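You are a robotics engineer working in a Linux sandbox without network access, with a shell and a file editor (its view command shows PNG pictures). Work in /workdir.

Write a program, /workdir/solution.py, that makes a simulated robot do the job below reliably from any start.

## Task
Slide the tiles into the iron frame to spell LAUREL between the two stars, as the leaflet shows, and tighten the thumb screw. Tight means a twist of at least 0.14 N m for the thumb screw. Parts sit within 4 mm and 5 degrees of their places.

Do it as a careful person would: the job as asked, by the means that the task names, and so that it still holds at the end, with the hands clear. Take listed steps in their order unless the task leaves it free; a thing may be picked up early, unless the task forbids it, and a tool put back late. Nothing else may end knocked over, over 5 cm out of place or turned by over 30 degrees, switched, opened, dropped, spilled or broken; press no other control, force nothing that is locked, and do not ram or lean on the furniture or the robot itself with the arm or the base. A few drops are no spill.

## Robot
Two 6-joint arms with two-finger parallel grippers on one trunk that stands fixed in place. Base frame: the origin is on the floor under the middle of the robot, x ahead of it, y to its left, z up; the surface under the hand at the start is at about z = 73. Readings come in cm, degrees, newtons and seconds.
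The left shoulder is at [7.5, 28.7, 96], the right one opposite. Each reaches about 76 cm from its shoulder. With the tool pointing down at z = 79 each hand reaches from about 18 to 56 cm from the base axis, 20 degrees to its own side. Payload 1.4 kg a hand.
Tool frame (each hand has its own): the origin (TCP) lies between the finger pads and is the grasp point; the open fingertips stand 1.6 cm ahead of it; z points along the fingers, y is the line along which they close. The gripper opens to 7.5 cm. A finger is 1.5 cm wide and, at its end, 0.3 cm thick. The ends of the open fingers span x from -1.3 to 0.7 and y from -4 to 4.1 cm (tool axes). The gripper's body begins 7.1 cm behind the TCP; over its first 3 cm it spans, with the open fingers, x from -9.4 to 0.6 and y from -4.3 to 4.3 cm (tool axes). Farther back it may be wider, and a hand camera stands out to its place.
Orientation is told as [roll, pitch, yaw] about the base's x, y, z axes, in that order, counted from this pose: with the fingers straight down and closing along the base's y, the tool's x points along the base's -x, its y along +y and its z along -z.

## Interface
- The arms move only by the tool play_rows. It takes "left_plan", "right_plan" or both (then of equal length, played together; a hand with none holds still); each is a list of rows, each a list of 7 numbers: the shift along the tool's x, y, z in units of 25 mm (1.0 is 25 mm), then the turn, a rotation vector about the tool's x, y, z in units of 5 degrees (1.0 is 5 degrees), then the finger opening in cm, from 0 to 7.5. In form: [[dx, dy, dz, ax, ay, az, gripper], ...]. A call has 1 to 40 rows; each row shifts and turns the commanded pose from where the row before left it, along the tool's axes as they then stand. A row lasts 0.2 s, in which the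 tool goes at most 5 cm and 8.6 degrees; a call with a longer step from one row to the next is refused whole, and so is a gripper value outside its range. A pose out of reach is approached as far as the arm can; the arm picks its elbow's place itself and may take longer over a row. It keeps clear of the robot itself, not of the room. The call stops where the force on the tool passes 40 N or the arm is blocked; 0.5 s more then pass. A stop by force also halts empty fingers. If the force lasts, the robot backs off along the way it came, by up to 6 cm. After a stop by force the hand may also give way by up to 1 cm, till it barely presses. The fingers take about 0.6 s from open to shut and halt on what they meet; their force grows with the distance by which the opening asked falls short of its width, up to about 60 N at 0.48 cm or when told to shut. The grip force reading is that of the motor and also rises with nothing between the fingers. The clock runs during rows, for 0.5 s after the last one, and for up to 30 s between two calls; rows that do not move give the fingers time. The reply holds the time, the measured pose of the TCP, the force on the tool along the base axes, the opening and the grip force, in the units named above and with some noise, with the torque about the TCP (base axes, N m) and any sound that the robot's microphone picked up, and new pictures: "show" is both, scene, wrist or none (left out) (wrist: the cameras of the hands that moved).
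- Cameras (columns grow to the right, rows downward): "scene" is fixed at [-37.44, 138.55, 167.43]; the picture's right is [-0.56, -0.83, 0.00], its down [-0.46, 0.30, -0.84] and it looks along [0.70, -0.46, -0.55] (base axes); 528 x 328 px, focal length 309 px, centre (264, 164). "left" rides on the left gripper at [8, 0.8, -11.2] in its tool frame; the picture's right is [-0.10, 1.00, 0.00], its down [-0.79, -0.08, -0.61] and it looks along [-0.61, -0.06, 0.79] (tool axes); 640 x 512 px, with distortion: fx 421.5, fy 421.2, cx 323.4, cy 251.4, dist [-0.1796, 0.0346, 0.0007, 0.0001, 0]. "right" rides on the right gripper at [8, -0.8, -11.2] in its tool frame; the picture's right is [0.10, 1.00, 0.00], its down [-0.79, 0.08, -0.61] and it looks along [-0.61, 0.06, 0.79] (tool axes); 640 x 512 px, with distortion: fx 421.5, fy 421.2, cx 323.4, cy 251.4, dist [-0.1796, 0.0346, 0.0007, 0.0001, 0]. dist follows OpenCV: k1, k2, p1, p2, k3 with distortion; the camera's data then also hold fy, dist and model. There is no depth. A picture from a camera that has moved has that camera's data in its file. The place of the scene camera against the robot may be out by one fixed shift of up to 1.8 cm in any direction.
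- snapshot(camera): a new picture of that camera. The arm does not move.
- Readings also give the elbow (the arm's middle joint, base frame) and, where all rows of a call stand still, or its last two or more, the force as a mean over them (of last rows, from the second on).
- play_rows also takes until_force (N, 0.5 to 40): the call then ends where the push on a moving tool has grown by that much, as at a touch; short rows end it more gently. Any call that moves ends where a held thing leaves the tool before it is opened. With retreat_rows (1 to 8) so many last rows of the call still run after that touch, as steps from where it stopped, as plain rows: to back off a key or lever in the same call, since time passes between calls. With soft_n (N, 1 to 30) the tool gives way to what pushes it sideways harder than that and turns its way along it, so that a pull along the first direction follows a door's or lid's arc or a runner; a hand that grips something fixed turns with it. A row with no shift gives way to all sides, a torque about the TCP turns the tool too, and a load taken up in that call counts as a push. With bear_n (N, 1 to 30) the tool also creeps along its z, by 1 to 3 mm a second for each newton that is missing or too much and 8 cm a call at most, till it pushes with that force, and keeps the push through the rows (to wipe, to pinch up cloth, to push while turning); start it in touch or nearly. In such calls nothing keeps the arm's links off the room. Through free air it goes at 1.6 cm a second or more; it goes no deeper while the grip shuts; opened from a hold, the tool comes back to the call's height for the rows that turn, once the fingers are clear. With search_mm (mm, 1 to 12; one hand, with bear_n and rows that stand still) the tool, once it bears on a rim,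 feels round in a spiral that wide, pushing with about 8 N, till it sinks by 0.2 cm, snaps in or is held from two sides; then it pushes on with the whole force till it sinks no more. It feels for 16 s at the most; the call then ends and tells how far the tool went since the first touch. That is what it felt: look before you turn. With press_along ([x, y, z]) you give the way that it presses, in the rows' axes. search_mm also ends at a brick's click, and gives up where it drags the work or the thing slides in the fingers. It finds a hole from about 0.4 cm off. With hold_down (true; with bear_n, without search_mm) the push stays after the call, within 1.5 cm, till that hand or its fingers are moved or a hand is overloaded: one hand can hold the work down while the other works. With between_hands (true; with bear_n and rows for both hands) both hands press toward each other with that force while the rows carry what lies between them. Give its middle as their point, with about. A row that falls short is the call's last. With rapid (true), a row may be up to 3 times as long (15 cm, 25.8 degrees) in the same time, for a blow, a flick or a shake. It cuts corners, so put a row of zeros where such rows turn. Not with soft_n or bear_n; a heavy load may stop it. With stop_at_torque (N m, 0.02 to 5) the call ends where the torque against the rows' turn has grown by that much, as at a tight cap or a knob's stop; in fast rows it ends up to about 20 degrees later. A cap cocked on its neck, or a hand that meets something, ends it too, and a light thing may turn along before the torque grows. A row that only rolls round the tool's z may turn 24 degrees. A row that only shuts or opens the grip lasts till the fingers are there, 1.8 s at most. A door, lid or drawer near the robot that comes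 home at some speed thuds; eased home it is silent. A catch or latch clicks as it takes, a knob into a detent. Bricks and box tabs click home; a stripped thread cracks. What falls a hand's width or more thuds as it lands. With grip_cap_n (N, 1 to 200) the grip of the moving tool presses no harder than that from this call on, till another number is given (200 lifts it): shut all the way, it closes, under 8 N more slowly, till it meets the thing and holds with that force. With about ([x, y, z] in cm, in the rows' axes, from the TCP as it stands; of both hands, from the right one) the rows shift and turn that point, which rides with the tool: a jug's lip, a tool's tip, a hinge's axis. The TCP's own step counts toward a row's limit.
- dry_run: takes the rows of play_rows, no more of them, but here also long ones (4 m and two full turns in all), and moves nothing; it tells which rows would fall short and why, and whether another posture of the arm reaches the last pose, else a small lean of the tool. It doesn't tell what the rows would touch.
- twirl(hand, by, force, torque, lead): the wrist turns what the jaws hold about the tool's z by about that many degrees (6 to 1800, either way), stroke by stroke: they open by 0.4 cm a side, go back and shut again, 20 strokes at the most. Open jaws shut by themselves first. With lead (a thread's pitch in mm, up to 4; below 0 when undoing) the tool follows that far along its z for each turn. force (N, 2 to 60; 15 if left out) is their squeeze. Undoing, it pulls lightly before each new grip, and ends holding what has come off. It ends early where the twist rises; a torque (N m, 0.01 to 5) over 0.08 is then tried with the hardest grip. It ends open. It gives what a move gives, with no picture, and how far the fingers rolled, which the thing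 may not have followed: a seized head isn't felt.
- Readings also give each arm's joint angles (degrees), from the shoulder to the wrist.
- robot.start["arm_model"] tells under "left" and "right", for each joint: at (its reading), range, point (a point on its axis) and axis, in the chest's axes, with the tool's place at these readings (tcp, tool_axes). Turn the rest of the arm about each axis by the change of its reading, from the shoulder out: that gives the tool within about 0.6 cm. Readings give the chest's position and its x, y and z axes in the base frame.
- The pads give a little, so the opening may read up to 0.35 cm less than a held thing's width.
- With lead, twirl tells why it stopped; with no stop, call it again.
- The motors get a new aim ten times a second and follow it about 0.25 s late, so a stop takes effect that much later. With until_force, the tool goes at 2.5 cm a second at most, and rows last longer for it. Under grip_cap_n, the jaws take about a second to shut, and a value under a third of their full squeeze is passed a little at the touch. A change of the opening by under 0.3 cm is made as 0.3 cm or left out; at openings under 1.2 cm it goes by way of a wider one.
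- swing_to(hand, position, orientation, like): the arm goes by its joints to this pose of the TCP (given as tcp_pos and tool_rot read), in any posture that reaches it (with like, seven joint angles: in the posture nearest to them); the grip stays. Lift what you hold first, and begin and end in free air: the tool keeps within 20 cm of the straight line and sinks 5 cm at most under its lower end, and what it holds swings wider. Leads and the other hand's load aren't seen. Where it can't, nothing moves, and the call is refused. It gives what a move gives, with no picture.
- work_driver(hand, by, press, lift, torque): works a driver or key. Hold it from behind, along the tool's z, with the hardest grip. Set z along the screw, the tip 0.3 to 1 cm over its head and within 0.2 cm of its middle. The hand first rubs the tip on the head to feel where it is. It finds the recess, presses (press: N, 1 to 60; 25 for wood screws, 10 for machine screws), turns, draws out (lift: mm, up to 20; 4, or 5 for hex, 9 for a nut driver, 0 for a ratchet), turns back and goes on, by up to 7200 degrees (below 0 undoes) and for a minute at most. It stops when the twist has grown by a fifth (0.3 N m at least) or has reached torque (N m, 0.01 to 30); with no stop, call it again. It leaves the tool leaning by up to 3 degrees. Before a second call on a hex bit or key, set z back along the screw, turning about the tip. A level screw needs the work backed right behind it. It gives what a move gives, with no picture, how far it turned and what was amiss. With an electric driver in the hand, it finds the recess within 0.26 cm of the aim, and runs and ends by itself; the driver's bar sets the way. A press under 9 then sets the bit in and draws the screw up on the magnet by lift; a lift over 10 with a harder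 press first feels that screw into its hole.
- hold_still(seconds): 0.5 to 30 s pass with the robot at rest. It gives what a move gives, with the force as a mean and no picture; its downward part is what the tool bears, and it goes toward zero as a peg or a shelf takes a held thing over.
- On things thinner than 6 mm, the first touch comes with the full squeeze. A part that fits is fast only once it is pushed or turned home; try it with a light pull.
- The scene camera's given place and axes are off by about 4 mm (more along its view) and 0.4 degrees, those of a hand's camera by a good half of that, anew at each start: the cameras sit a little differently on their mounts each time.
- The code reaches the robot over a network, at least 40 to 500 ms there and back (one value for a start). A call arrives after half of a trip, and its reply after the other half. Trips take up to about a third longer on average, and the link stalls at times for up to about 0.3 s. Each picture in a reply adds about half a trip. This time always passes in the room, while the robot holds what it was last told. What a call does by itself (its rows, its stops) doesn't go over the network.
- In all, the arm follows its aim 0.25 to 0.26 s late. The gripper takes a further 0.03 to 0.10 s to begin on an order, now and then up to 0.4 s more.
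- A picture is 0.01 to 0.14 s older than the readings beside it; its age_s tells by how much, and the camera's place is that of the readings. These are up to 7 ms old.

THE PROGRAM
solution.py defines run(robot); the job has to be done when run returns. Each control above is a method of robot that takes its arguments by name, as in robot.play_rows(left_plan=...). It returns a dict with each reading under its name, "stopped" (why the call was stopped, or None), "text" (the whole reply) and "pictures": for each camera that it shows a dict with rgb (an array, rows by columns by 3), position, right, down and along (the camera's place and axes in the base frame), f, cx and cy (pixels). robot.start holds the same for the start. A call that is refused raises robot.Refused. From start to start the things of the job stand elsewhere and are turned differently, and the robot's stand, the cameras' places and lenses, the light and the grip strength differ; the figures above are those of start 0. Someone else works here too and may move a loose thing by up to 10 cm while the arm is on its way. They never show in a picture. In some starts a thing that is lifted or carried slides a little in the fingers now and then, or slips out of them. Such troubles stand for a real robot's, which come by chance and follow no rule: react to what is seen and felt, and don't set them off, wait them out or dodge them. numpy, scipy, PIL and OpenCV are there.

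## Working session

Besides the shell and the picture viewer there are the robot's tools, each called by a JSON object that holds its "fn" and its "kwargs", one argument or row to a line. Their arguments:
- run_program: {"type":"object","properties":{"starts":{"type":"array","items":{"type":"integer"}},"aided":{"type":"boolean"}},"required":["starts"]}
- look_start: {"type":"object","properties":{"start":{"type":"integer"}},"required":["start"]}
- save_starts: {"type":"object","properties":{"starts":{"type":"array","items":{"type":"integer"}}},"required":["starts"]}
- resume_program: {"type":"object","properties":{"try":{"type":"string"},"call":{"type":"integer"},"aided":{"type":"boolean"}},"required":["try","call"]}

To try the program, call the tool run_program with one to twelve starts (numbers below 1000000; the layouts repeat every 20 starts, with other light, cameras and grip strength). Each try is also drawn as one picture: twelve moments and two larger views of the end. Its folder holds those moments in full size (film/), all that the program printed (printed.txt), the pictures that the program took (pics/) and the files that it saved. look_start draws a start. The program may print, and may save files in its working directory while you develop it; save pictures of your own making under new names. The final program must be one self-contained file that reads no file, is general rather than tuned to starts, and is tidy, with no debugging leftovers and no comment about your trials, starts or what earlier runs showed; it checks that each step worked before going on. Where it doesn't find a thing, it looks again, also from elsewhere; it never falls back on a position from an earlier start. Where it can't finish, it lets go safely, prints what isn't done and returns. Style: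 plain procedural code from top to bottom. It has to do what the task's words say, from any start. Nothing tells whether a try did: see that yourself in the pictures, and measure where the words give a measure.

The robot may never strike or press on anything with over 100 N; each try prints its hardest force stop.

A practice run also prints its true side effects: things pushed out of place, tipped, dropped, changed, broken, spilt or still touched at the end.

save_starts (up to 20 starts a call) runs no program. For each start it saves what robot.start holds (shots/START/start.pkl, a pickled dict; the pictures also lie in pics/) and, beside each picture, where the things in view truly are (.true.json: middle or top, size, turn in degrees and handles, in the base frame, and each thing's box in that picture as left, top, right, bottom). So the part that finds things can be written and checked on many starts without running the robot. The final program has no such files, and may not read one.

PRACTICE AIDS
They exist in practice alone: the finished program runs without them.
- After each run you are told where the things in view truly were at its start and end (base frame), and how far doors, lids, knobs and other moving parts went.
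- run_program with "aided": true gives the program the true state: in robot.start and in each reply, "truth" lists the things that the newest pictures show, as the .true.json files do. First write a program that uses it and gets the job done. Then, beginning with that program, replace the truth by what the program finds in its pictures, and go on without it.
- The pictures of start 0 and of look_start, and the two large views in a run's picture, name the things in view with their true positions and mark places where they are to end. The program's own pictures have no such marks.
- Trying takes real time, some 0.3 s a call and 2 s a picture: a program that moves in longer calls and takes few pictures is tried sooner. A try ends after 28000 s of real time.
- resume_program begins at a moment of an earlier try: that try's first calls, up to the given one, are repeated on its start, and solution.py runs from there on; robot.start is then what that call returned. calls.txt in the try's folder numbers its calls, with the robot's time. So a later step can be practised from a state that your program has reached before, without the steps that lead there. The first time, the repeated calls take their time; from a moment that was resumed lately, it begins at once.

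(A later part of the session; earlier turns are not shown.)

{"fn": "resume_program", "kwargs": {
  "try": "014_start0",
  "call": 271,
  "aided": true
}}

```text
start 0: the program ran to its end; ended at 992 s after 320 calls; force stops 0; side effects: none; picture: runs/031_start0/film.png
truly, at the start (base frame, cm): star tile middle [56.1, 27.5, 75.6], turned -88.0 degrees; letter l tile middle [45.4, -15.5, 75.6], turned -93.0 degrees; letter a tile middle [56.1, -22.5, 75.6], turned -89.0 degrees; letter u tile middle [45.4, 34.5, 75.6], turned 88.0 degrees; letter r tile middle [56.1, -15.5, 75.6], turned -92.0 degrees; letter e tile middle [45.4, -22.5, 75.6], turned -87.0 degrees; letter l tile middle [56.1, 34.5, 75.6], turned 91.0 degrees; star tile middle [45.4, 27.5, 75.6], turned -91.0 degrees; iron frame middle [46.9, 6.0, 75.3], turned -90.0 degrees; tile work board middle [55.4, 6.0, 74.2], turned -90.0 degrees
truly, at the end (base frame, cm): star tile middle [46.9, 18.9, 75.5], turned -90.0 degrees; letter l tile middle [46.9, 15.4, 75.5], turned -90.0 degrees; letter a tile middle [46.9, 11.8, 75.5], turned -90.0 degrees; letter u tile middle [46.9, 8.3, 75.5], turned -90.0 degrees; letter r tile middle [46.9, 4.8, 75.5], turned -90.0 degrees; letter e tile middle [46.8, 1.3, 75.5], turned -90.0 degrees; letter l tile middle [46.8, -2.2, 75.5], turned -90.0 degrees; star tile middle [46.8, -5.7, 75.5], turned -90.0 degrees; thumb screw middle [46.9, -8.1, 75.8], turned 174.0 degrees; iron frame middle [46.9, 6.0, 75.3], turned -90.0 degrees; tile work board middle [55.4, 6.0, 74.2], turned -90.0 degrees
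5
[291 932s] spin 180 True yaw -61 torque [-0.09, 0.18, 0.1] F [3.0, 1.0, 3.4] T[46.9, -8.1, 76.0] t0 y-90.0
[293 938s] spin -179 True yaw 117 torque [0.0, -0.05, -0.01] F [-2.0, -1.0, 0.2] T[46.9, -8.1, 76.0] t0 y-90.0
[294 938s] fit_screw grip_screw [46.63 -8.04 76.4 ] tilt 2 head 100 in hand [ 0.34 -0.22  0.31] [13. -0.] w 4.45 s:0.72/58 T[46.9, -8.1, 76.0] t0 y-90.0
[296 940s] fit_screw grip_screw [46.66 -8.09 76.45] tilt 3 head 105 in hand [ 0.41  0.04 -0.  ] [12. -0.] w 4.45 s:0.78/62 T[46.9, -8.1, 76.0] t0 y-90.0
[297 941s] grip_screw w 2.65 grip 47.8
[298 948s] spin 180 True yaw -61 torque [-0.11, 0.2, 0.08] F [0.4, 0.5, 0.2] T[46.9, -8.1, 75.9] t0 y91.0
[300 955s] spin -180 True yaw 117 torque [-0.01, -0.01, -0.06] F [-1.1, -0.4, 0.3] T[46.9, -8.1, 75.9] t0 y91.0
[301 955s] fit_screw grip_screw [46.64 -8.05 76.4 ] tilt 2 head 105 in hand [ 0.54 -0.35 -0.18] [13.  0.] w 4.45 s:0.75/60 T[46.9, -8.1, 75.9] t0 y91.0
[303 956s] fit_screw grip_screw [46.66 -8.   76.36] tilt 2 head 102 in hand [ 0.46  0.19 -0.14] [13. -1.] w 4.45 s:0.79/63 T[46.9, -8.1, 75.9] t0 y91.0
[304 958s] grip_screw w 2.65 grip 47.7
[305 964s] spin 180 True yaw -61 torque [-0.15, 0.25, 0.01] F [0.1, 0.2, -0.4] T[46.9, -8.1, 75.9] t0 y-87.0
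[307 971s] spin -180 True yaw 118 torque [-0.06, 0.0, 0.01] F [-0.7, 0.3, 0.1] T[46.9, -8.1, 75.9] t0 y-87.0
[308 971s] fit_screw grip_screw [46.64 -7.97 76.27] tilt 2 head 85 in hand [ 0.55 -0.13  0.1 ] [13. -1.] w 4.45 s:0.84/66 T[46.9, -8.1, 75.9] t0 y-87.0
[309 973s] grip_screw w 2.65 grip 47.4
[310 977s] REPLY play_rows stopped in row 15 (right hand): the torque grew by the amount asked; the commanded pose is now the measured one 
[311 978s] spin 180 False yaw 32 torque [0.01, 0.01, -0.02] F [-0.9, -0.2, 0.2] T[46.9, -8.1, 75.8] t0 y-173.0
[312 979s] spin 3 True yaw 31 torque [0.1, 0.05, 0.16] F [0.2, -0.8, -0.2] T[46.9, -8.1, 75.8] t0 y-174.0
[313 980s] spin 3 True yaw 28 torque [0.04, -0.07, 0.2] F [-3.6, -2.4, 0.1] T[46.9, -8.1, 75.8] t0 y-177.0
[314 981s] spin 3 True yaw 25 torque [0.08, 0.05, 0.23] F [2.8, 0.3, 0.0] T[46.9, -8.1, 75.8] t0 y-180.0
[315 983s] spin 3 True yaw 22 torque [0.04, 0.05, 0.2] F [2.0, 1.3, 1.4] T[46.9, -8.1, 75.8] t0 y177.0
[316 984s] spin 3 True yaw 19 torque [-0.06, -0.02, 0.3] F [-1.8, -2.1, 0.8] T[46.9, -8.1, 75.8] t0 y175.0
[317 985s] spin 3 True yaw 18 torque [0.02, -0.03, 0.5] F [-0.2, -1.0, 0.4] T[46.9, -8.1, 75.8] t0 y174.0
[317 985s] tighten_screw -> True
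[319 988s] fasten_screw -> True
[320 992s] END
```

```bash
cd /workdir && cut -c1-250 runs/031_start0/printed.txt | head -190
```

```text
[2 470s] find_screw [ 64.5  -19.28  76.65] tilt 4 head 75 (0, 0):5.23 (51, 270):4.97 (51, 210):4.95 (51, 225):4.94 s:0.81/73 T[64.4, -19.0, 76.1] t0 y-90.0
[4 478s] find_screw [ 64.49 -18.95  77.11] tilt 2 head -57 (0, 0):10.67 (25, 192):9.92 (51, 180):9.87 (90, 285):9.86 s:0.80/71 T[64.4, -19.0, 76.1] t0 y-90.0
[6 483s] find_screw [ 64.12 -19.31  77.4 ] tilt 6 head -175 (0, 0):15.75 (51, 210):14.62 (25, 192):14.61 (51, 180):14.61 s:0.56/46 T[64.4, -19.0, 76.1] t0 y-90.0
[6 483s] cheapest_pose (63.95 -19.34 76.79 | 0.0 -36.0 10.4) cost 0
[8 485s] fit_screw grip_screw [ 64.49 -19.23  76.91] tilt 2 head 41 in hand [ 0.53  0.15 -3.23] [37.  1.] w 4.49 s:0.78/69 T[64.4, -19.0, 76.1] t0 y-90.0
[10 487s] fit_screw grip_screw [ 64.5  -18.85  76.82] tilt 2 head 22 in hand [0.25 0.2  0.13] [38.  0.] w 4.49 s:0.78/72 T[64.4, -19.0, 76.1] t0 y-90.0
[12 488s] fit_screw grip_screw [ 64.48 -18.84  76.79] tilt 1 head 34 in hand [0.03 0.06 0.3 ] [38.  0.] w 4.49 s:0.68/62 T[64.4, -19.0, 76.1] t0 y-90.0
[14 490s] fit_screw grip_screw [ 64.45 -18.84  76.89] tilt 1 head 10 in hand [0.66 0.02 0.6 ] [37. -0.] w 4.49 s:0.72/69 T[64.4, -19.0, 76.1] t0 y-90.0
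[16 493s] grip_screw w 2.65 grip 47.3
[18 494s] fit_screw pick_screw [ 64.33 -18.89  78.33] tilt 2 head 32 in hand [0.19 0.02 0.11] [37.  1.] w 2.65 s:0.85/80 T[64.1, -19.0, 77.5] t1 y-90.0
[20 498s] measure_site tip [-0.89 -1.44  1.39] held (0.18 0.02 0.14 | -1.0 37.6 -0.0) hole [-0.06 -2.55] Fz -2.0 s:0.82/76 t:0.93/86 T[46.9, -9.7, 77.7] t1 y-72.0
[22 500s] measure_site tip [-0.64 -0.45  0.58] held (0.18 0.02 0.13 | -0.8 37.2 -0.0) hole [-0.06 -2.55] Fz 0.1 s:0.89/83 t:0.87/65 T[46.7, -8.7, 76.8] t1 y-72.0
[24 503s] measure_site tip [-0.95 -2.64  1.13] held (0.20 0.02 0.11 | -0.3 37.4 -0.0) hole [-0.06 -2.55] Fz 0.0 s:0.82/76 t:0.76/91 T[47.3, -9.1, 77.6] t2 y-72.0
[26 506s] measure_site tip [-0.13 -0.82  0.64] held (0.19 0.02 0.12 | -0.3 37.1 -0.0) hole [-0.06 -2.55] Fz 1.7 s:0.85/78 t:0.72/59 T[47.1, -7.0, 77.1] t2 y-70.0
[28 508s] measure_site tip [-0.39 -1.    1.37] held (0.20 0.02 0.11 | -0.3 37.3 -0.0) hole [-0.06 -2.55] Fz -0.3 s:0.84/78 t:0.71/63 T[47.0, -7.3, 77.9] t1 y-69.0
[30 511s] measure_site tip [-0.25 -0.66  0.71] held (0.17 0.02 0.15 | -0.8 37.4 -0.0) hole [-0.06 -2.55] Fz 0.5 s:0.88/82 t:0.72/58 T[47.0, -6.8, 77.1] t2 y-70.0
[32 512s] measure_site tip [-0.26 -0.67  0.72] held (0.18 0.02 0.13 | -0.6 37.3 -0.0) hole [-0.06 -2.55] Fz 0.2 s:0.88/82 t:0.72/58 T[47.0, -6.8, 77.1] t2 y-70.0
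[34 513s] measure_site tip [-0.02  0.    0.63] held (0.20 0.02 0.12 | -0.7 37.4 -0.0) hole [-0.06 -2.55] Fz 1.0 s:0.88/82 t:0.78/58 T[46.7, -6.2, 77.1] t2 y-69.0
[36 514s] measure_site tip [0.07 0.02 0.59] held (0.21 0.02 0.09 | -0.8 37.2 -0.0) hole [-0.06 -2.55] Fz 2.1 s:0.87/81 t:0.76/56 T[46.7, -6.2, 77.1] t2 y-69.0
[38 515s] measure_site tip [ 0.04 -0.01  0.66] held (0.17 0.02 0.16 | -1.0 37.4 -0.0) hole [-0.06 -2.55] Fz 3.2 s:0.89/83 t:0.77/57 T[46.8, -6.2, 77.1] t2 y-69.0
[40 516s] measure_site tip [0.23 0.01 0.64] held (0.21 0.02 0.10 | -0.5 37.0 -0.0) hole [-0.06 -2.55] Fz 3.3 s:0.83/76 t:0.75/56 T[46.9, -6.1, 77.1] t2 y-69.0
[42 517s] measure_site tip [0.39 0.02 0.63] held (0.19 0.02 0.13 | -0.6 36.9 -0.0) hole [-0.06 -2.55] Fz 3.8 s:0.85/78 t:0.78/59 T[47.0, -6.1, 77.1] t3 y-69.0
[44 518s] measure_site tip [0.48 0.05 0.62] held (0.17 0.02 0.17 | -0.4 37.4 -0.0) hole [-0.06 -2.55] Fz 4.5 s:0.83/76 t:0.72/55 T[47.1, -6.0, 77.1] t3 y-69.0
[44 518s] feel_for_hole -> False
[46 521s] measure_site tip [-0.66 -0.91  1.22] held (0.19 0.02 0.11 | -0.4 37.2 -0.0) hole [-0.06 -2.55] Fz -1.5 s:0.84/77 t:0.73/61 T[46.7, -7.3, 77.7] t1 y-69.0
[48 524s] measure_site tip [ 0.07 -0.49  0.68] held (0.20 0.02 0.11 | -0.6 37.2 -0.0) hole [-0.06 -2.55] Fz 2.0 s:0.88/82 t:0.71/57 T[47.2, -6.5, 77.1] t1 y-70.0
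[50 525s] measure_site tip [ 0.08 -0.5   0.68] held (0.21 0.02 0.09 | -0.6 37.2 -0.0) hole [-0.06 -2.55] Fz 3.6 s:0.84/78 t:0.71/57 T[47.2, -6.5, 77.1] t1 y-70.0
[52 526s] measure_site tip [ 0.38 -0.25  0.57] held (0.22 0.02 0.07 | -0.7 37.3 -0.0) hole [-0.06 -2.55] Fz 4.5 s:0.85/79 t:0.73/57 T[47.1, -6.4, 77.1] t2 y-70.0
[54 527s] measure_site tip [ 0.27 -0.29  0.63] held (0.21 0.02 0.09 | -0.6 37.1 -0.0) hole [-0.06 -2.55] Fz 3.2 s:0.86/79 t:0.69/54 T[47.1, -6.3, 77.1] t2 y-70.0
[56 528s] measure_site tip [ 0.19 -0.3   0.67] held (0.20 0.02 0.11 | -0.7 37.4 -0.0) hole [-0.06 -2.55] Fz 2.6 s:0.85/79 t:0.69/54 T[47.1, -6.3, 77.1] t2 y-70.0
[58 528s] measure_site tip [0.22 0.3  0.66] held (0.17 0.02 0.15 | -0.4 37.7 -0.0) hole [-0.06 -2.55] Fz 1.5 s:0.82/76 t:0.78/56 T[46.8, -5.8, 77.1] t2 y-69.0
[60 530s] measure_site tip [0.21 0.3  0.67] held (0.16 0.02 0.18 | -0.5 37.7 -0.0) hole [-0.06 -2.55] Fz 3.6 s:0.77/72 t:0.79/57 T[46.8, -5.8, 77.1] t2 y-69.0
[62 530s] measure_site tip [0.21 0.29 0.68] held (0.19 0.02 0.12 | -0.3 37.3 -0.0) hole [-0.06 -2.55] Fz 4.3 s:0.75/70 t:0.71/51 T[46.8, -5.8, 77.1] t2 y-69.0
[64 532s] measure_site tip [0.3  0.32 0.64] held (0.18 0.02 0.15 | -0.4 37.3 -0.0) hole [-0.06 -2.55] Fz 4.6 s:0.80/74 t:0.78/56 T[46.9, -5.8, 77.1] t2 y-69.0
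[66 532s] measure_site tip [0.41 0.32 0.68] held (0.17 0.02 0.17 | -0.4 37.7 -0.0) hole [-0.06 -2.55] Fz 4.4 s:0.85/79 t:0.69/50 T[47.0, -5.7, 77.1] t2 y-69.0
[66 532s] feel_for_hole -> False
[68 535s] measure_site tip [-0.33 -0.82  1.27] held (0.18 0.02 0.14 | -0.5 37.4 -0.0) hole [-0.06 -2.55] Fz -0.9 s:0.83/78 t:0.68/57 T[46.9, -7.1, 77.8] t2 y-69.0
[70 538s] measure_site tip [-0.15 -0.43  0.66] held (0.20 0.02 0.11 | -0.7 37.4 -0.0) hole [-0.06 -2.55] Fz 1.7 s:0.88/82 t:0.72/57 T[46.9, -6.6, 77.1] t2 y-69.0
[72 539s] measure_site tip [-0.3  -0.5   0.74] held (0.20 0.02 0.10 | -0.6 37.4 -0.0) hole [-0.06 -2.55] Fz 3.8 s:0.85/79 t:0.72/58 T[46.9, -6.6, 77.1] t2 y-70.0
[74 540s] measure_site tip [ 0.   -0.31  0.6 ] held (0.21 0.02 0.10 | -0.5 37.5 -0.0) hole [-0.06 -2.55] Fz 2.8 s:0.87/81 t:0.71/55 T[46.9, -6.6, 77.1] t2 y-70.0
[76 541s] measure_site tip [ 0.01 -0.01  0.61] held (0.19 0.02 0.12 | -0.6 37.5 -0.0) hole [-0.06 -2.55] Fz 0.5 s:0.86/80 t:0.80/59 T[46.7, -6.3, 77.1] t2 y-70.0
[78 542s] measure_site tip [ 0.01 -0.02  0.63] held (0.20 0.02 0.12 | -0.8 37.2 -0.0) hole [-0.06 -2.55] Fz 1.8 s:0.87/81 t:0.78/58 T[46.8, -6.3, 77.1] t2 y-70.0
[80 543s] measure_site tip [0.14 0.02 0.58] held (0.19 0.02 0.13 | -0.7 37.4 -0.0) hole [-0.06 -2.55] Fz 4.2 s:0.90/85 t:0.76/56 T[46.8, -6.2, 77.1] t2 y-70.0
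[82 544s] measure_site tip [ 0.03 -0.02  0.65] held (0.20 0.02 0.12 | -0.6 37.4 -0.0) hole [-0.06 -2.55] Fz 4.1 s:0.86/80 t:0.77/57 T[46.8, -6.2, 77.1] t2 y-70.0
[84 545s] measure_site tip [ 0.21 -0.03  0.67] held (0.20 0.02 0.12 | -0.4 37.2 -0.0) hole [-0.06 -2.55] Fz 4.8 s:0.87/80 t:0.74/56 T[47.0, -6.1, 77.1] t2 y-70.0
[86 546s] measure_site tip [0.32 0.01 0.63] held (0.20 0.02 0.12 | -0.5 37.2 -0.0) hole [-0.06 -2.55] Fz 6.9 s:0.86/80 t:0.75/57 T[47.0, -6.1, 77.1] t2 y-70.0
[88 547s] measure_site tip [ 0.74 -0.05  0.72] held (0.18 0.02 0.15 | -0.5 37.8 -0.0) hole [-0.06 -2.55] Fz 6.9 s:0.89/82 t:0.71/57 T[47.5, -5.8, 77.1] t4 y-69.0
[88 547s] feel_for_hole -> False
[90 550s] measure_site tip [-0.69 -0.72  1.01] held (0.18 0.02 0.14 | -0.3 37.6 -0.0) hole [-0.06 -2.55] Fz -1.3 s:0.91/86 t:0.73/60 T[46.6, -7.1, 77.5] t1 y-69.0
[92 553s] measure_site tip [-0.05 -0.47  0.7 ] held (0.18 0.02 0.15 | -0.5 37.6 -0.0) hole [-0.06 -2.55] Fz 3.9 s:0.84/78 t:0.69/55 T[47.1, -6.6, 77.1] t2 y-70.0
[94 554s] measure_site tip [-0.04 -0.47  0.68] held (0.17 0.02 0.16 | -0.6 37.8 -0.0) hole [-0.06 -2.55] Fz 3.3 s:0.87/81 t:0.71/57 T[47.1, -6.6, 77.1] t2 y-70.0
[96 555s] measure_site tip [ 0.17 -0.36  0.62] held (0.18 0.02 0.14 | -0.5 37.4 -0.0) hole [-0.06 -2.55] Fz 3.0 s:0.89/82 t:0.73/58 T[47.1, -6.5, 77.1] t2 y-70.0
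[98 556s] measure_site tip [ 0.28 -0.21  0.62] held (0.18 0.02 0.15 | -0.6 37.4 -0.0) hole [-0.06 -2.55] Fz 1.8 s:0.89/84 t:0.71/55 T[47.1, -6.3, 77.1] t2 y-70.0
[100 557s] measure_site tip [0.45 0.14 0.57] held (0.20 0.02 0.11 | -0.3 37.1 -0.0) hole [-0.06 -2.55] Fz 3.1 s:0.84/78 t:0.80/59 T[46.9, -6.0, 77.1] t3 y-69.0
[100 557s] feel_for_hole -> False
[101 560s] start_screw -> False
[101 560s] cheapest_pose (32.93 -22.16 74.01 | 0.0 12.0 16.3) cost 2
[107 573s] measure_tile push_home * hand-in-tile (-1.19 -0.56 2.02 | 17.4 -21.6 -0.1) in-frame (0.11 3.93 0.55 | -0.3 -0.6 0.1) w 4.45 F [-0.3, -0.9, 0.6] f:0.81/154 t:0.96/125
[107 573s] measure_channel right y 3.68 exp 3.60 tip [-0.98  1.01  2.11] frame (47.12 -8.87 75.10 | 0.0 0.0 -1.0) f:0.81/154 t:0.96/125
[110 577s] measure_tile push_home * hand-in-tile (-1.07 0.40 0.06 | 14.9 -21.3 0.1) in-frame (-0.04 4.06 0.64 | -0.2 -0.4 0.1) w 4.45 F [-1.4, -3.1, 2.5] f:0.79/125 t:0.96/106
[110 577s] measure_channel right y 3.65 exp 3.60 tip [-0.86  1.9   0.22] frame (46.97 -8.70 75.18 | 0.0 0.0 -0.9) f:0.79/125 t:0.96/106
[111 578s] fasten_screw -> False
[113 584s] find_screw [ 34.25 -21.94  73.98] tilt 48 head 14 (51, 15):3.68 (51, 0):3.38 (51, 30):3.31 (90, 150):2.99 s:0.78/82 T[33.6, -21.9, 73.9] t51 y-79.0
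[115 592s] find_screw [ 34.15 -21.56  74.58] tilt 47 head 20 (51, 15):7.63 (51, 30):7.09 (51, 0):6.91 (70, 18):6.23 s:0.70/74 T[33.6, -21.9, 73.9] t51 y-79.0
[117 597s] find_screw [ 34.34 -21.81  74.12] tilt 48 head 17 (51, 15):11.28 (51, 30):10.36 (51, 0):10.06 (70, 18):9.26 s:0.78/80 T[33.6, -21.9, 73.9] t51 y-79.0
[117 597s] cheapest_pose (33.79 -21.97 73.84 | -0.0 12.0 16.2) cost 2
[119 602s] fit_screw grip_screw [ 33.91 -21.92  74.  ] tilt 53 head 17 in hand [ 0.04  0.14 -2.72] [41. -0.] w 4.49 s:0.82/75 T[33.6, -21.9, 73.9] t51 y-79.0
[121 604s] fit_screw grip_screw [ 33.92 -21.97  74.01] tilt 53 head 16 in hand [0.37 0.07 0.49] [41.  0.] w 4.49 s:0.86/81 T[33.6, -21.9, 73.9] t51 y-79.0
[122 606s] grip_screw w 2.69 grip 47.0
[124 608s] fit_screw pick_screw [ 34.25 -21.9   79.01] tilt 53 head 17 in hand [0.51 0.02 0.61] [41.  1.] w 2.69 s:0.94/91 T[33.9, -21.9, 78.8] t50 y-79.0
[126 613s] measure_site tip [-0.17 -1.33  1.01] held (0.53 0.03 0.58 | -1.1 39.2 0.0) hole [-0.12 -2.52] Fz -0.6 s:0.77/72 t:0.74/70 T[47.0, -9.7, 77.6] t1 y-71.0
[128 615s] measure_site tip [ 0.22 -0.3   0.16] held (0.56 0.02 0.55 | -0.5 39.4 -0.0) hole [-0.12 -2.52] Fz 0.8 s:0.74/71 t:0.80/61 T[46.4, -9.0, 77.1] t1 y-71.0
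[130 618s] measure_site tip [-1.51 -1.12  2.02] held (0.48 0.02 0.67 | 0.0 40.6 -0.0) hole [-0.09 -2.55] Fz -1.6 s:0.80/76 t:0.86/86 T[46.3, -9.8, 78.3] t0 y-71.0
[132 620s] measure_site tip [-0.85 -0.88  0.69] held (0.50 0.02 0.64 | -0.7 40.3 -0.0) hole [-0.06 -2.49] Fz 0.2 s:0.69/66 t:0.86/69 T[46.7, -9.2, 77.0] t1 y-71.0
[134 623s] measure_site tip [-0.46 -0.88  1.11] held (0.52 0.03 0.62 | -0.5 39.6 0.0) hole [-0.09 -2.55] Fz -0.2 s:0.84/79 t:0.87/73 T[47.0, -9.1, 77.4] t1 y-70.0
[136 626s] measure_site tip [-0.43 -0.54  0.75] held (0.51 0.03 0.63 | -0.3 40.6 -0.0) hole [-0.09 -2.55] Fz -0.4 s:0.75/73 t:0.81/63 T[46.9, -8.7, 77.0] t0 y-71.0
[138 626s] measure_site tip [ 0.87  0.12 -0.07] held (0.54 0.01 0.58 | -0.1 39.8 -0.0) hole [-0.09 -2.55] Fz -0.6 s:0.80/75 t:0.80/57 T[46.7, -8.4, 76.8] t0 y-70.0
[138 626s] feel_for_hole -> False
[140 629s] measure_site tip [-0.85 -0.91  1.5 ] held (0.49 0.02 0.67 | 0.1 40.8 -0.0) hole [-0.15 -2.49] Fz -1.1 s:0.79/75 t:0.75/68 T[46.0, -9.8, 78.3] t0 y-71.0
[142 632s] measure_site tip [-1.37 -0.72  1.12] held (0.50 0.03 0.65 | -0.7 40.1 0.0) hole [-0.06 -2.58] Fz 0.3 s:0.86/83 t:0.94/77 T[46.4, -9.2, 77.3] t1 y-71.0
[144 635s] measure_site tip [-0.37 -0.94  1.11] held (0.52 0.03 0.63 | -0.4 39.6 0.0) hole [-0.09 -2.58] Fz -0.1 s:0.67/64 t:0.82/70 T[47.2, -9.0, 77.3] t0 y-71.0
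[146 638s] measure_site tip [ 0.88 -0.31  0.09] held (0.58 0.02 0.53 | -0.0 39.1 0.0) hole [-0.09 -2.58] Fz 0.7 s:0.67/64 t:0.78/61 T[47.8, -8.0, 76.4] t0 y-71.0
[148 641s] measure_site tip [-0.6  -0.9   1.38] held (0.51 0.03 0.65 | -0.2 39.7 0.0) hole [-0.09 -2.58] Fz -1.1 s:0.73/70 t:0.85/72 T[47.0, -9.1, 77.6] t1 y-70.0
[150 644s] measure_site tip [ 0.12 -0.55  0.23] held (0.57 0.01 0.54 | -0.2 39.4 0.0) hole [-0.06 -2.58] Fz 1.0 s:0.66/64 t:0.86/66 T[47.3, -8.5, 76.5] t0 y-71.0
[151 646s] start_screw -> False
[151 646s] cheapest_pose (32.95 -22.15 73.97 | -0.0 8.0 16.3) cost 2
[157 660s] measure_tile push_home * hand-in-tile (-1.12 -0.52 2.11 | 17.7 -21.7 -0.3) in-frame (0.08 3.92 0.58 | -0.5 -0.7 0.1) w 4.49 F [-0.3, -0.3, 1.7] f:0.80/155 t:0.95/124
[157 660s] measure_channel right y 3.69 exp 3.60 tip [-0.9   1.05  2.19] frame (47.09 -8.89 75.13 | 0.0 0.0 -0.9) f:0.80/155 t:0.95/124
[160 664s] measure_tile push_home * hand-in-tile (-1.12 0.40 0.06 | 15.2 -21.3 0.2) in-frame (-0.04 4.04 0.62 | -0.3 -0.4 0.0) w 4.49 F [-2.4, -3.9, 3.3] f:0.72/112 t:0.97/106
[160 664s] measure_channel right y 3.74 exp 3.60 tip [-0.9   1.98  0.22] frame (46.97 -8.81 75.16 | 0.0 0.0 -1.0) f:0.72/112 t:0.97/106
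[161 665s] fasten_screw -> False
[163 671s] find_screw [ 34.15 -21.85  73.85] tilt 48 head 14 (51, 15):3.64 (51, 0):3.38 (51, 30):3.34 (90, 150):3.05 s:0.73/76 T[33.5, -22.0, 73.9] t51 y-78.0
[164 676s] REPLY play_rows None right hand out of reach, approached as far as the arm can: row 18 (row 18: the arm would meet the robot's body; short by 0.3 cm and 5.0 degrees)
[165 676s] REFUSED swing_to it found no way there; nothing moved
[166 676s] find_screw [ 34.23 -21.76  74.35] tilt 49 head 16 (51, 15):7.88 (51, 30):7.30 (51, 0):7.10 (25, 24):6.78 s:0.78/79 T[33.5, -22.0, 73.9] t51 y-78.0
[168 679s] find_screw [ 34.42 -21.83  73.88] tilt 48 head 17 (51, 15):11.64 (51, 30):10.65 (51, 0):10.31 (25, 24):9.86 s:0.74/75 T[33.5, -22.0, 73.9] t51 y-78.0
[168 679s] cheapest_pose (33.87 -21.99 73.59 | 0.0 12.0 16.1) cost 2
[170 684s] fit_screw grip_screw [ 33.8  -22.11  74.  ] tilt 53 head 17 in hand [-0.74 -0.13 -2.92] [41.  1.] w 4.52 s:0.80/72 T[33.5, -22.0, 73.9] t51 y-78.0
[172 686s] fit_screw grip_screw [ 33.76 -22.08  74.05] tilt 53 head 17 in hand [ 0.1  -0.1   0.32] [42.  1.] w 4.52 s:0.85/80 T[33.5, -22.0, 73.9] t51 y-78.0
[174 687s] fit_screw grip_screw [ 33.81 -22.12  74.02] tilt 52 head 17 in hand [ 0.4  -0.02  0.07] [41.  1.] w 4.52 s:0.82/78 T[33.5, -22.0, 73.9] t51 y-78.0
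[176 688s] fit_screw grip_screw [ 33.75 -22.03  74.05] tilt 53 head 17 in hand [ 0.29 -0.    0.36] [41.  1.] w 4.52 s:0.88/83 T[33.5, -22.0, 73.9] t51 y-78.0
[177 690s] grip_screw w 2.65 grip 47.7
[179 693s] fit_screw pick_screw [ 34.15 -21.85  78.98] tilt 52 head 17 in hand [0.3  0.02 0.34] [42.  1.] w 2.65 s:0.85/82 T[33.8, -21.9, 78.8] t50 y-79.0
[180 696s] REPLY play_rows stopped in row 11 (right hand): the held thing left the tool; the commanded pose is now the measured one 
[181 696s] start_screw -> False
[183 699s] fasten_screw -> False
[185 702s] find_screw [ 36.53 -15.55  74.29] tilt 12 head -155  s:0.95/79 T[36.8, -15.4, 73.9] t51 y-91.0
[185 702s] scan right bend [-1.5   0.13 -0.  ] tiles  frame (46.98 -9.11 75.24 | 0.0 0.0 -1.3) screw [ 36.   -15.48  76.  ]
[187 708s] find_screw [ 36.48 -15.4   73.92] tilt 51 head -166 (51, 210):4.65 (51, 195):4.64 (51, 270):4.59 (90, 75):4.59 s:0.87/71 T[36.8, -15.4, 73.9] t51 y-91.0
[189 716s] find_screw [ 36.37 -15.11  74.52] tilt 52 head -166 (51, 195):10.63 (51, 210):10.60 (90, 120):10.48 (51, 180):10.45 s:0.95/79 T[36.8, -15.4, 73.9] t51 y-91.0
[191 721s] find_screw [ 36.33 -15.3   74.35] tilt 55 head -149 (51, 210):16.35 (51, 195):16.30 (51, 180):16.13 (51, 225):16.06 s:0.93/77 T[36.8, -15.4, 73.9] t51 y-91.0
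[191 721s] cheapest_pose (35.83 -15.61 74.10 | -0.0 16.0 31.9) cost 21
[193 727s] fit_screw grip_screw [ 36.02 -15.6   74.19] tilt 54 head -156 in hand [-0.02 -0.05 -3.08] [-70.   6.] w 4.52 s:0.81/66 T[36.8, -15.4, 73.9] t51 y-91.0
[195 729s] fit_screw grip_screw [ 36.04 -15.62  74.21] tilt 54 head -152 in hand [ 0.44 -0.14  0.41] [-69.   3.] w 4.52 s:0.53/44 T[36.8, -15.4, 73.9] t51 y-91.0
[196 731s] grip_screw w 2.75 grip 45.6
[197 733s] REPLY play_rows stopped in row 7 (right hand): the held thing left the tool; the commanded pose is now the measured one 
[199 734s] fit_screw pick_screw None in hand None w 0.00 s:0.25/21 T[32.6, -16.1, 74.2] t180 y-49.0
[201 737s] fasten_screw -> False
[203 740s] find_screw [ 32.67 -16.33  73.7 ] tilt 1 head 15  t:0.50/65 t:0.85/85 s:0.92/76 T[32.6, -16.1, 74.2] t180 y-49.0
[203 740s] scan right bend [-1.5   0.13 -0.  ] tiles *(47.3 -6.1 76.0 -2) frame (46.98 -9.11 75.24 | 0.0 0.0 -1.3) screw [ 31.65 -16.31  76.  ]
[205 747s] find_screw [ 32.63 -16.19  73.29] tilt 177 head -106 (180, 0):4.43 (51, 240):4.20 (51, 225):4.20 (51, 285):4.19 s:0.90/81 T[32.6, -16.1, 74.2] t180 y-49.0
[207 755s] find_screw [ 32.61 -15.97  73.73] tilt 179 head -174 (180, 0):10.08 (0, 0):9.83 (51, 195):9.66 (51, 210):9.62 s:0.96/77 T[32.6, -16.1, 74.2] t180 y-49.0
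[209 760s] find_screw [ 32.65 -15.97  73.43] tilt 179 head -110 (180, 0):15.41 (0, 0):15.13 (51, 195):14.87 (51, 210):14.78 s:0.93/75 T[32.6, -16.1, 74.2] t180 y-49.0
[209 760s] cheapest_pose (32.61 -16.09 72.80 | 0.0 -40.0 69.8) cost 77
[211 766s] fit_screw grip_screw [ 32.64 -16.11  73.32] tilt 177 head -107 in hand [ 0.49  0.02 -2.71] [-137.    0.] w 4.49 s:0.86/83 T[32.6, -16.1, 74.2] t180 y-49.0
[213 767s] fit_screw grip_screw [ 32.53 -15.91  73.28] tilt 178 head -112 in hand [0.74 0.09 0.07] [-138.   -0.] w 4.45 s:0.81/81 T[32.6, -16.1, 74.2] t180 y-49.0
[215 769s] fit_screw grip_screw [ 32.5  -15.94  73.28] tilt 177 head -110 in hand [0.69 0.1  0.13] [-137.   -1.] w 4.45 s:0.74/75 T[32.6, -16.1, 74.2] t180 y-49.0
[217 770s] fit_screw grip_screw [ 32.49 -15.87  73.28] tilt 178 head -110 in hand [0.73 0.1  0.1 ] [-138.   -0.] w 4.45 s:0.80/81 T[32.6, -16.1, 74.2] t180 y-49.0
[219 773s] grip_screw w 2.65 grip 47.4
[221 775s] fit_screw pick_screw [ 32.32 -15.79  79.1 ] tilt 179 head -72 in hand [0.64 0.   0.19] [-139.   -1.] w 2.65 s:0.79/81 T[32.3, -16.0, 79.9] t180 y-48.0
[221 775s] cheapest_pose (33.94 -22.44 74.27 | 0.0 36.0 136.3) cost 57
[225 787s] fasten_screw -> False
[227 794s] find_screw [ 32.38 -21.38  73.89] tilt 84 head -99 (90, 255):5.51 (90, 75):5.50 (51, 240):5.50 (90, 45):5.49 s:0.88/73 T[32.0, -21.0, 73.9] t51 y75.0
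[229 801s] find_screw [ 32.64 -21.49  74.14] tilt 49 head -62 (51, 300):9.33 (51, 285):8.96 (90, 60):8.69 (90, 75):8.65 s:0.73/74 T[32.0, -21.0, 73.9] t51 y75.0
[231 806s] find_screw [ 32.44 -21.39  74.18] tilt 52 head -59 (51, 300):14.19 (51, 285):13.62 (51, 315):13.17 (51, 270):12.85 s:0.84/77 T[32.0, -21.0, 73.9] t51 y75.0
[231 806s] cheapest_pose (32.14 -20.88 73.93 | -0.0 16.0 -59.9) cost 2
[233 814s] fit_screw grip_screw [ 32.26 -21.79  74.25] tilt 52 head -61 in hand [ 0.65 -0.45 -2.46] [36. -1.] w 4.42 s:0.97/87 T[32.0, -21.0, 73.9] t51 y75.0
[235 816s] fit_screw grip_screw [ 32.2  -21.61  74.28] tilt 52 head -61 in hand [ 0.17 -0.05  0.28] [36. -0.] w 4.42 s:0.89/81 T[32.0, -21.0, 73.9] t51 y75.0
[237 817s] fit_screw grip_screw [ 32.21 -21.61  74.35] tilt 52 head -61 in hand [ 0.35 -0.05  0.36] [36. -0.] w 4.42 s:0.80/74 T[32.0, -21.0, 73.9] t51 y75.0
[238 819s] grip_screw w 2.69 grip 47.7
[240 821s] fit_screw pick_screw [ 32.19 -21.72  78.53] tilt 52 head -57 in hand [0.49 0.02 0.26] [36.  3.] w 2.69 s:0.89/82 T[31.9, -20.9, 78.2] t51 y72.0
[242 827s] measure_site tip [-0.85 -1.23  1.64] held (0.48 0.01 0.26 | -2.9 35.5 0.0) hole [-0.06 -2.55] Fz 0.7 s:0.84/77 t:0.95/84 T[46.9, -9.5, 77.9] t1 y171.0
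[244 830s] measure_site tip [-0.49 -0.9   0.74] held (0.49 0.01 0.25 | -3.1 35.6 -0.0) hole [-0.06 -2.55] Fz 0.2 s:0.85/79 t:0.96/77 T[47.0, -9.0, 77.0] t1 y171.0
[246 832s] measure_site tip [-0.7  -0.81  1.26] held (0.48 0.02 0.27 | -2.9 35.7 -0.0) hole [-0.06 -2.58] Fz -0.7 s:0.86/80 t:0.96/80 T[46.9, -9.0, 77.5] t1 y171.0
[248 835s] measure_site tip [-0.19 -0.49  0.41] held (0.51 0.02 0.23 | -2.8 35.4 0.0) hole [-0.06 -2.58] Fz 0.2 s:0.86/79 t:0.95/71 T[47.1, -8.6, 76.7] t1 y171.0
[250 836s] measure_site tip [-0.1  -0.13  0.37] held (0.54 0.02 0.18 | -2.3 35.0 0.0) hole [-0.06 -2.58] Fz 0.3 s:0.80/73 t:0.90/65 T[46.9, -8.3, 76.7] t1 y171.0
[252 837s] measure_site tip [-0.08 -0.09  0.32] held (0.53 0.02 0.19 | -2.3 35.2 0.0) hole [-0.06 -2.58] Fz 0.6 s:0.90/83 t:0.96/68 T[46.9, -8.2, 76.6] t2 y171.0
[254 838s] measure_site tip [0.02 0.19 0.16] held (0.46 0.02 0.24 | -1.5 38.1 -0.1) hole [-0.06 -2.58] Fz 0.3 s:0.78/72 t:0.97/67 T[46.9, -8.1, 76.4] t2 y174.0
[256 839s] measure_site tip [ 0.2   0.18 -0.1 ] held (0.56 0.03 0.06 | -2.7 36.7 -0.0) hole [-0.06 -2.58] Fz 0.7 s:0.79/74 t:1.00/67 T[46.9, -8.1, 76.2] t0 y174.0
[256 839s] feel_for_hole -> True
[257 844s] spin 90 True yaw -62 torque [0.02, 0.01, 0.08] F [-4.6, -3.4, 2.7] T[46.9, -8.1, 76.2] t0 y85.0
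[258 845s] start_screw -> True
[263 859s] fit_screw grip_screw [46.75 -8.17 76.74] tilt 2 head 103 in hand [ 0.47 -0.01 -2.11] [12.  0.] w 4.45 s:0.84/71 T[46.9, -8.1, 76.2] t0 y85.0
[265 861s] fit_screw grip_screw [46.7  -8.05 76.68] tilt 3 head 119 in hand [ 0.42  0.2  -0.11] [13. -0.] w 4.45 s:0.84/68 T[46.9, -8.1, 76.2] t0 y85.0
[266 862s] grip_screw w 2.65 grip 47.6
[267 869s] spin 180 True yaw -61 torque [-0.16, 0.2, 0.03] F [2.9, 0.6, 1.7] T[46.9, -8.1, 76.2] t0 y-94.0
[269 876s] spin -180 True yaw 117 torque [-0.02, 0.01, -0.02] F [1.0, 0.5, 1.1] T[46.9, -8.1, 76.2] t0 y-94.0
[270 876s] fit_screw grip_screw [46.74 -8.04 76.64] tilt 3 head 116 in hand [ 0.48 -0.41  0.44] [14.  1.] w 4.45 s:0.82/65 T[46.9, -8.1, 76.2] t0 y-94.0
[272 877s] fit_screw grip_screw [46.79 -8.04 76.67] tilt 2 head 110 in hand [0.46 0.1  0.03] [12. -1.] w 4.45 s:0.82/66 T[46.9, -8.1, 76.2] t0 y-94.0
[273 879s] grip_screw w 2.65 grip 47.7
[274 886s] spin 180 True yaw -61 torque [-0.07, 0.11, 0.07] F [-0.7, -0.2, 0.2] T[46.9, -8.1, 76.1] t0 y87.0
[276 892s] spin -179 True yaw 117 torque [0.01, 0.04, -0.01] F [-0.9, 0.3, 0.0] T[46.9, -8.1, 76.1] t0 y87.0
[277 892s] fit_screw grip_screw [46.65 -8.06 76.57] tilt 2 head 115 in hand [ 0.54  0.23 -0.03] [12. -0.] w 4.45 s:0.77/62 T[46.9, -8.1, 76.1] t0 y87.0
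[278 894s] grip_screw w 2.65 grip 47.5
[279 900s] spin 180 True yaw -62 torque [-0.16, 0.17, 0.05] F [0.1, 0.1, -0.1] T[46.9, -8.1, 76.1] t0 y-92.0
[281 907s] spin -180 True yaw 118 torque [0.01, 0.03, -0.01] F [1.1, 0.8, -0.8] T[46.9, -8.1, 76.1] t0 y-92.0
[282 907s] fit_screw grip_screw [46.64 -8.02 76.54] tilt 2 head 98 in hand [ 0.51 -0.14  0.04] [13. -1.] w 4.45 s:0.79/63 T[46.9, -8.1, 76.1] t0 y-92.0
[283 909s] grip_screw w 2.65 grip 47.1
[284 916s] spin 180 True yaw -62 torque [-0.19, 0.28, 0.06] F [0.7, -0.3, 0.0] T[46.9, -8.1, 76.0] t0 y89.0
[286 922s] spin -180 True yaw 118 torque [-0.01, 0.01, -0.02] F [1.0, 1.1, -0.5] T[46.9, -8.1, 76.0] t0 y89.0
[287 922s] fit_screw grip_screw [46.65 -8.01 76.49] tilt 3 head 120 in hand [ 0.36  0.19 -0.28] [14. -1.] w 4.45 s:0.81/65 T[46.9, -8.1, 76.0] t0 y89.0
[289 923s] fit_screw grip_screw [46.66 -8.04 76.45] tilt 2 head 98 in hand [ 0.39  0.09 -0.06] [12. -1.] w 4.45 s:0.81/65 T[46.9, -8.1, 76.0] t0 y89.0
[290 925s] grip_screw w 2.65 grip 47.5
[291 932s] spin 180 True yaw -61 torque [-0.09, 0.18, 0.1] F [3.0, 1.0, 3.4] T[46.9, -8.1, 76.0] t0 y-90.0
[293 938s] spin -179 True yaw 117 torque [0.0, -0.05, -0.01] F [-2.0, -1.0, 0.2] T[46.9, -8.1, 76.0] t0 y-90.0
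[294 938s] fit_screw grip_screw [46.63 -8.04 76.4 ] tilt 2 head 100 in hand [ 0.34 -0.22  0.31] [13. -0.] w 4.45 s:0.72/58 T[46.9, -8.1, 76.0] t0 y-90.0
[296 940s] fit_screw grip_screw [46.66 -8.09 76.45] tilt 3 head 105 in hand [ 0.41  0.04 -0.  ] [12. -0.] w 4.45 s:0.78/62 T[46.9, -8.1, 76.0] t0 y-90.0
[297 941s] grip_screw w 2.65 grip 47.8
[298 948s] spin 180 True yaw -61 torque [-0.11, 0.2, 0.08] F [0.4, 0.5, 0.2] T[46.9, -8.1, 75.9] t0 y91.0
[300 955s] spin -180 True yaw 117 torque [-0.01, -0.01, -0.06] F [-1.1, -0.4, 0.3] T[46.9, -8.1, 75.9] t0 y91.0
[301 955s] fit_screw grip_screw [46.64 -8.05 76.4 ] tilt 2 head 105 in hand [ 0.54 -0.35 -0.18] [13.  0.] w 4.45 s:0.75/60 T[46.9, -8.1, 75.9] t0 y91.0
[303 956s] fit_screw grip_screw [46.66 -8.   76.36] tilt 2 head 102 in hand [ 0.46  0.19 -0.14] [13. -1.] w 4.45 s:0.79/63 T[46.9, -8.1, 75.9] t0 y91.0
[304 958s] grip_screw w 2.65 grip 47.7
[305 964s] spin 180 True yaw -61 torque [-0.15, 0.25, 0.01] F [0.1, 0.2, -0.4] T[46.9, -8.1, 75.9] t0 y-87.0
[307 971s] spin -180 True yaw 118 torque [-0.06, 0.0, 0.01] F [-0.7, 0.3, 0.1] T[46.9, -8.1, 75.9] t0 y-87.0
[308 971s] fit_screw grip_screw [46.64 -7.97 76.27] tilt 2 head 85 in hand [ 0.55 -0.13  0.1 ] [13. -1.] w 4.45 s:0.84/66 T[46.9, -8.1, 75.9] t0 y-87.0
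[309 973s] grip_screw w 2.65 grip 47.4
[310 977s] REPLY play_rows stopped in row 15 (right hand): the torque grew by the amount asked; the commanded pose is now the measured one 
[311 978s] spin 180 False yaw 32 torque [0.01, 0.01, -0.02] F [-0.9, -0.2, 0.2] T[46.9, -8.1, 75.8] t0 y-173.0
[312 979s] spin 3 True yaw 31 torque [0.1, 0.05, 0.16] F [0.2, -0.8, -0.2] T[46.9, -8.1, 75.8] t0 y-174.0
```

View /workdir/runs/031_start0/film.png

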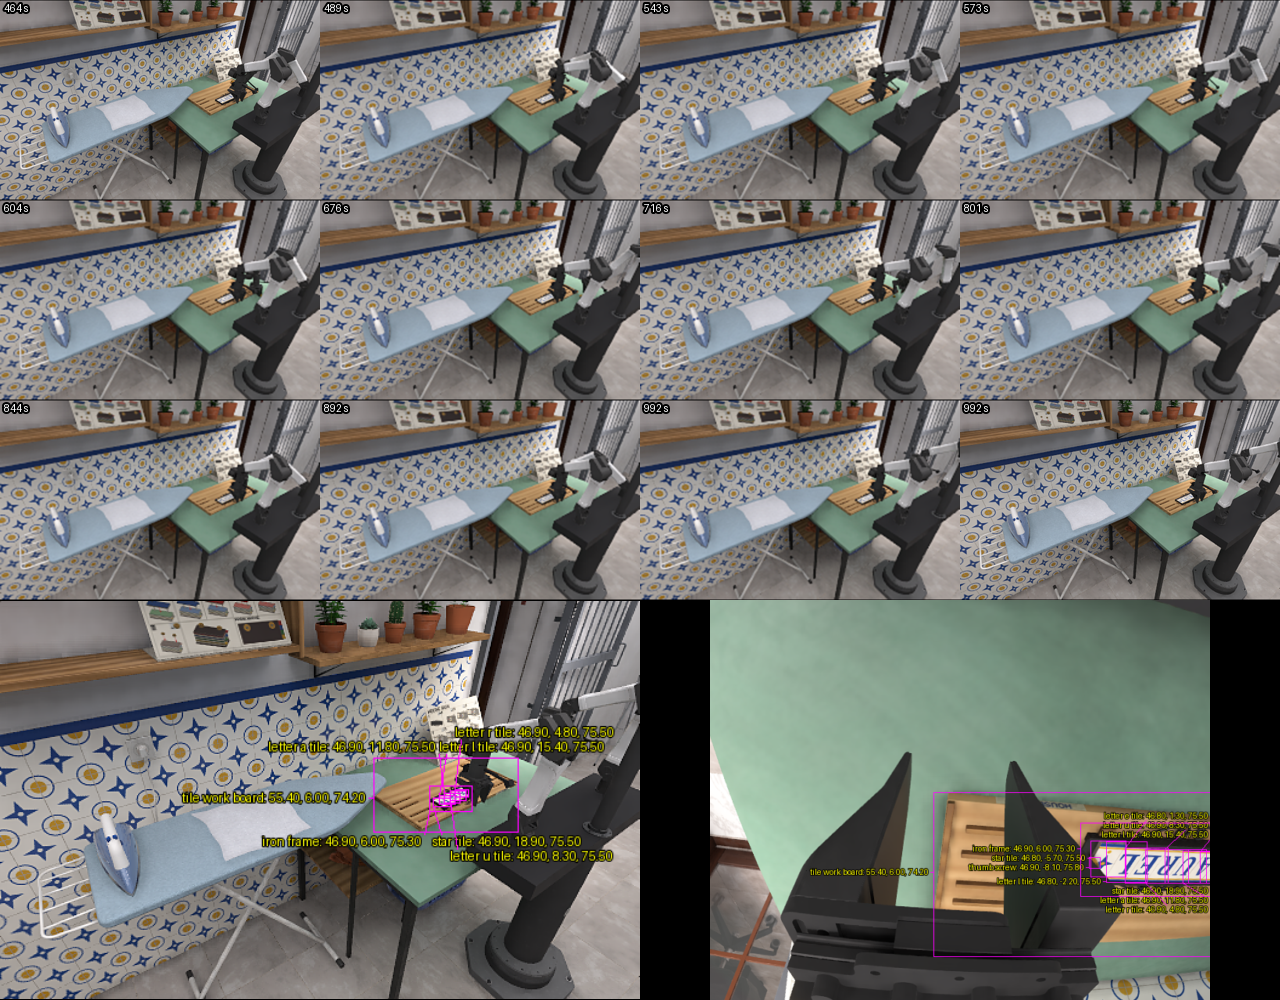

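```bash
cd /workdir/dev && cat env.py crops.py; ls ../runs/031_start0/pics | head -20; ls ../runs/031_start0/pics | wc -l
```

```text
import sys,pickle,time,json,glob; sys.path.insert(0,'/workdir/dev')
import os
src=''.join(open(f'/workdir/dev/{f}.py').read() for f in ('p1_head','p2_arm','p3_vision','p4_job','p5_screw','p6_run') if os.path.exists(f'/workdir/dev/{f}.py'))
exec(src)
np.set_printoptions(precision=2,suppress=True,linewidth=170)
class Fake:
    class Refused(Exception): pass
    def swing_to(s,**k): return s.start
    def snapshot(s,camera): return s.cur
def fake(st):
    rb=Fake(); rb.start=pickle.load(open(f'/workdir/shots/{st}/start.pkl','rb'))
    return rb,{h:new_arm(rb,h) for h in ('left','right')}
def overlay(view,rgb,items):
    im=np.ascontiguousarray(rgb[:,:,::-1]).copy()
    s=4; im=cv2.resize(im,None,fx=s,fy=s,interpolation=cv2.INTER_CUBIC)
    for pose,shape in items:
        e=shape(pose[1].T@(view['pose'][0]-pose[0])); px=project(view,pose[0]+e[:,:3]@pose[1].T)
        for u,ok in zip(px,visible(view,px)): cv2.circle(im,tuple(np.round((u+.5)*s-.5).astype(int)),2,(0,255,0) if ok else (0,0,255),-1)
    return im
def load_views(run):
    V=pickle.load(open(run+'/views.pkl','rb'))
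    F=[f for f in sorted(glob.glob(run+'/pics/*.png'),key=lambda f:int(f.split('/')[-1].split('_')[0])) if '/000_' not in f]
    for v,f in zip(V,F): v['file']=f
    return {v['n']:v for v in V}
def view_from(v):
    rgb=cv2.imread(v['file'])[:,:,::-1]
    v.setdefault('tint',TINTS.get(int(v['file'].split('_start')[1].split('/')[0]),np.ones(3)))
    w=make_view(v,dict(v['lens'],rgb=rgb)); w['rgb']=rgb; return w
def fp(pose): return 'None' if not pose else '(%.2f %.2f %.2f | %.1f %.1f %.1f)' % (*pose[0], *angles_of(pose[1]))
def small(view,items,s=1.0):
    im=np.ascontiguousarray(view['rgb'][:,:,::-1]).copy(); im=((im/255.)**0.7*255).astype(np.uint8)
    for pose,shape in items:
        e=shape(pose[1].T@(view['pose'][0]-pose[0])); px=project(view,pose[0]+e[:,:3]@pose[1].T)
        for u,ok in zip(px,visible(view,px)):
            if ok: cv2.circle(im,tuple(np.round(u*16).astype(int)),14,(0,255,0),-1,cv2.LINE_AA,4)
    return cv2.resize(im[::-1,::-1],None,fx=s,fy=s)
TINTS={0:np.array([1.04,1,.96]),1:np.array([1.02,1,.98]),12:np.array([1.07,1.02,.91])}
import sys
exec(open('/workdir/dev/env.py').read())
V=load_views('/workdir/runs/'+sys.argv[1]); ims=[]
for n in map(int,sys.argv[2:]):
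    v=V[n]; w=view_from(v)
    im=small(w,[(f[4][0],globals()[f[0]]) for f in v['fits'] if f[0]=='screw_shape'][-1:],1)
    ims.append(cv2.resize(im[190:420,170:430],None,fx=1.4,fy=1.4,interpolation=cv2.INTER_CUBIC)); cv2.putText(ims[-1],str(n),(5,20),0,0.7,(0,255,255),2)
while len(ims)%4 and len(ims)>4: ims.append(ims[0]*0)
cv2.imwrite('/tmp/m.png',np.vstack([np.hstack(ims[i:i+4]) for i in range(0,len(ims),4)]))
315_right.json
315_right.png
317_right.json
317_right.png
319_right.json
319_right.png
321_right.json
321_right.png
323_right.json
323_right.png
326_right.json
326_right.png
328_right.json
328_right.png
332_right.json
332_right.png
334_right.json
334_right.png
336_right.json
336_right.png
248
```

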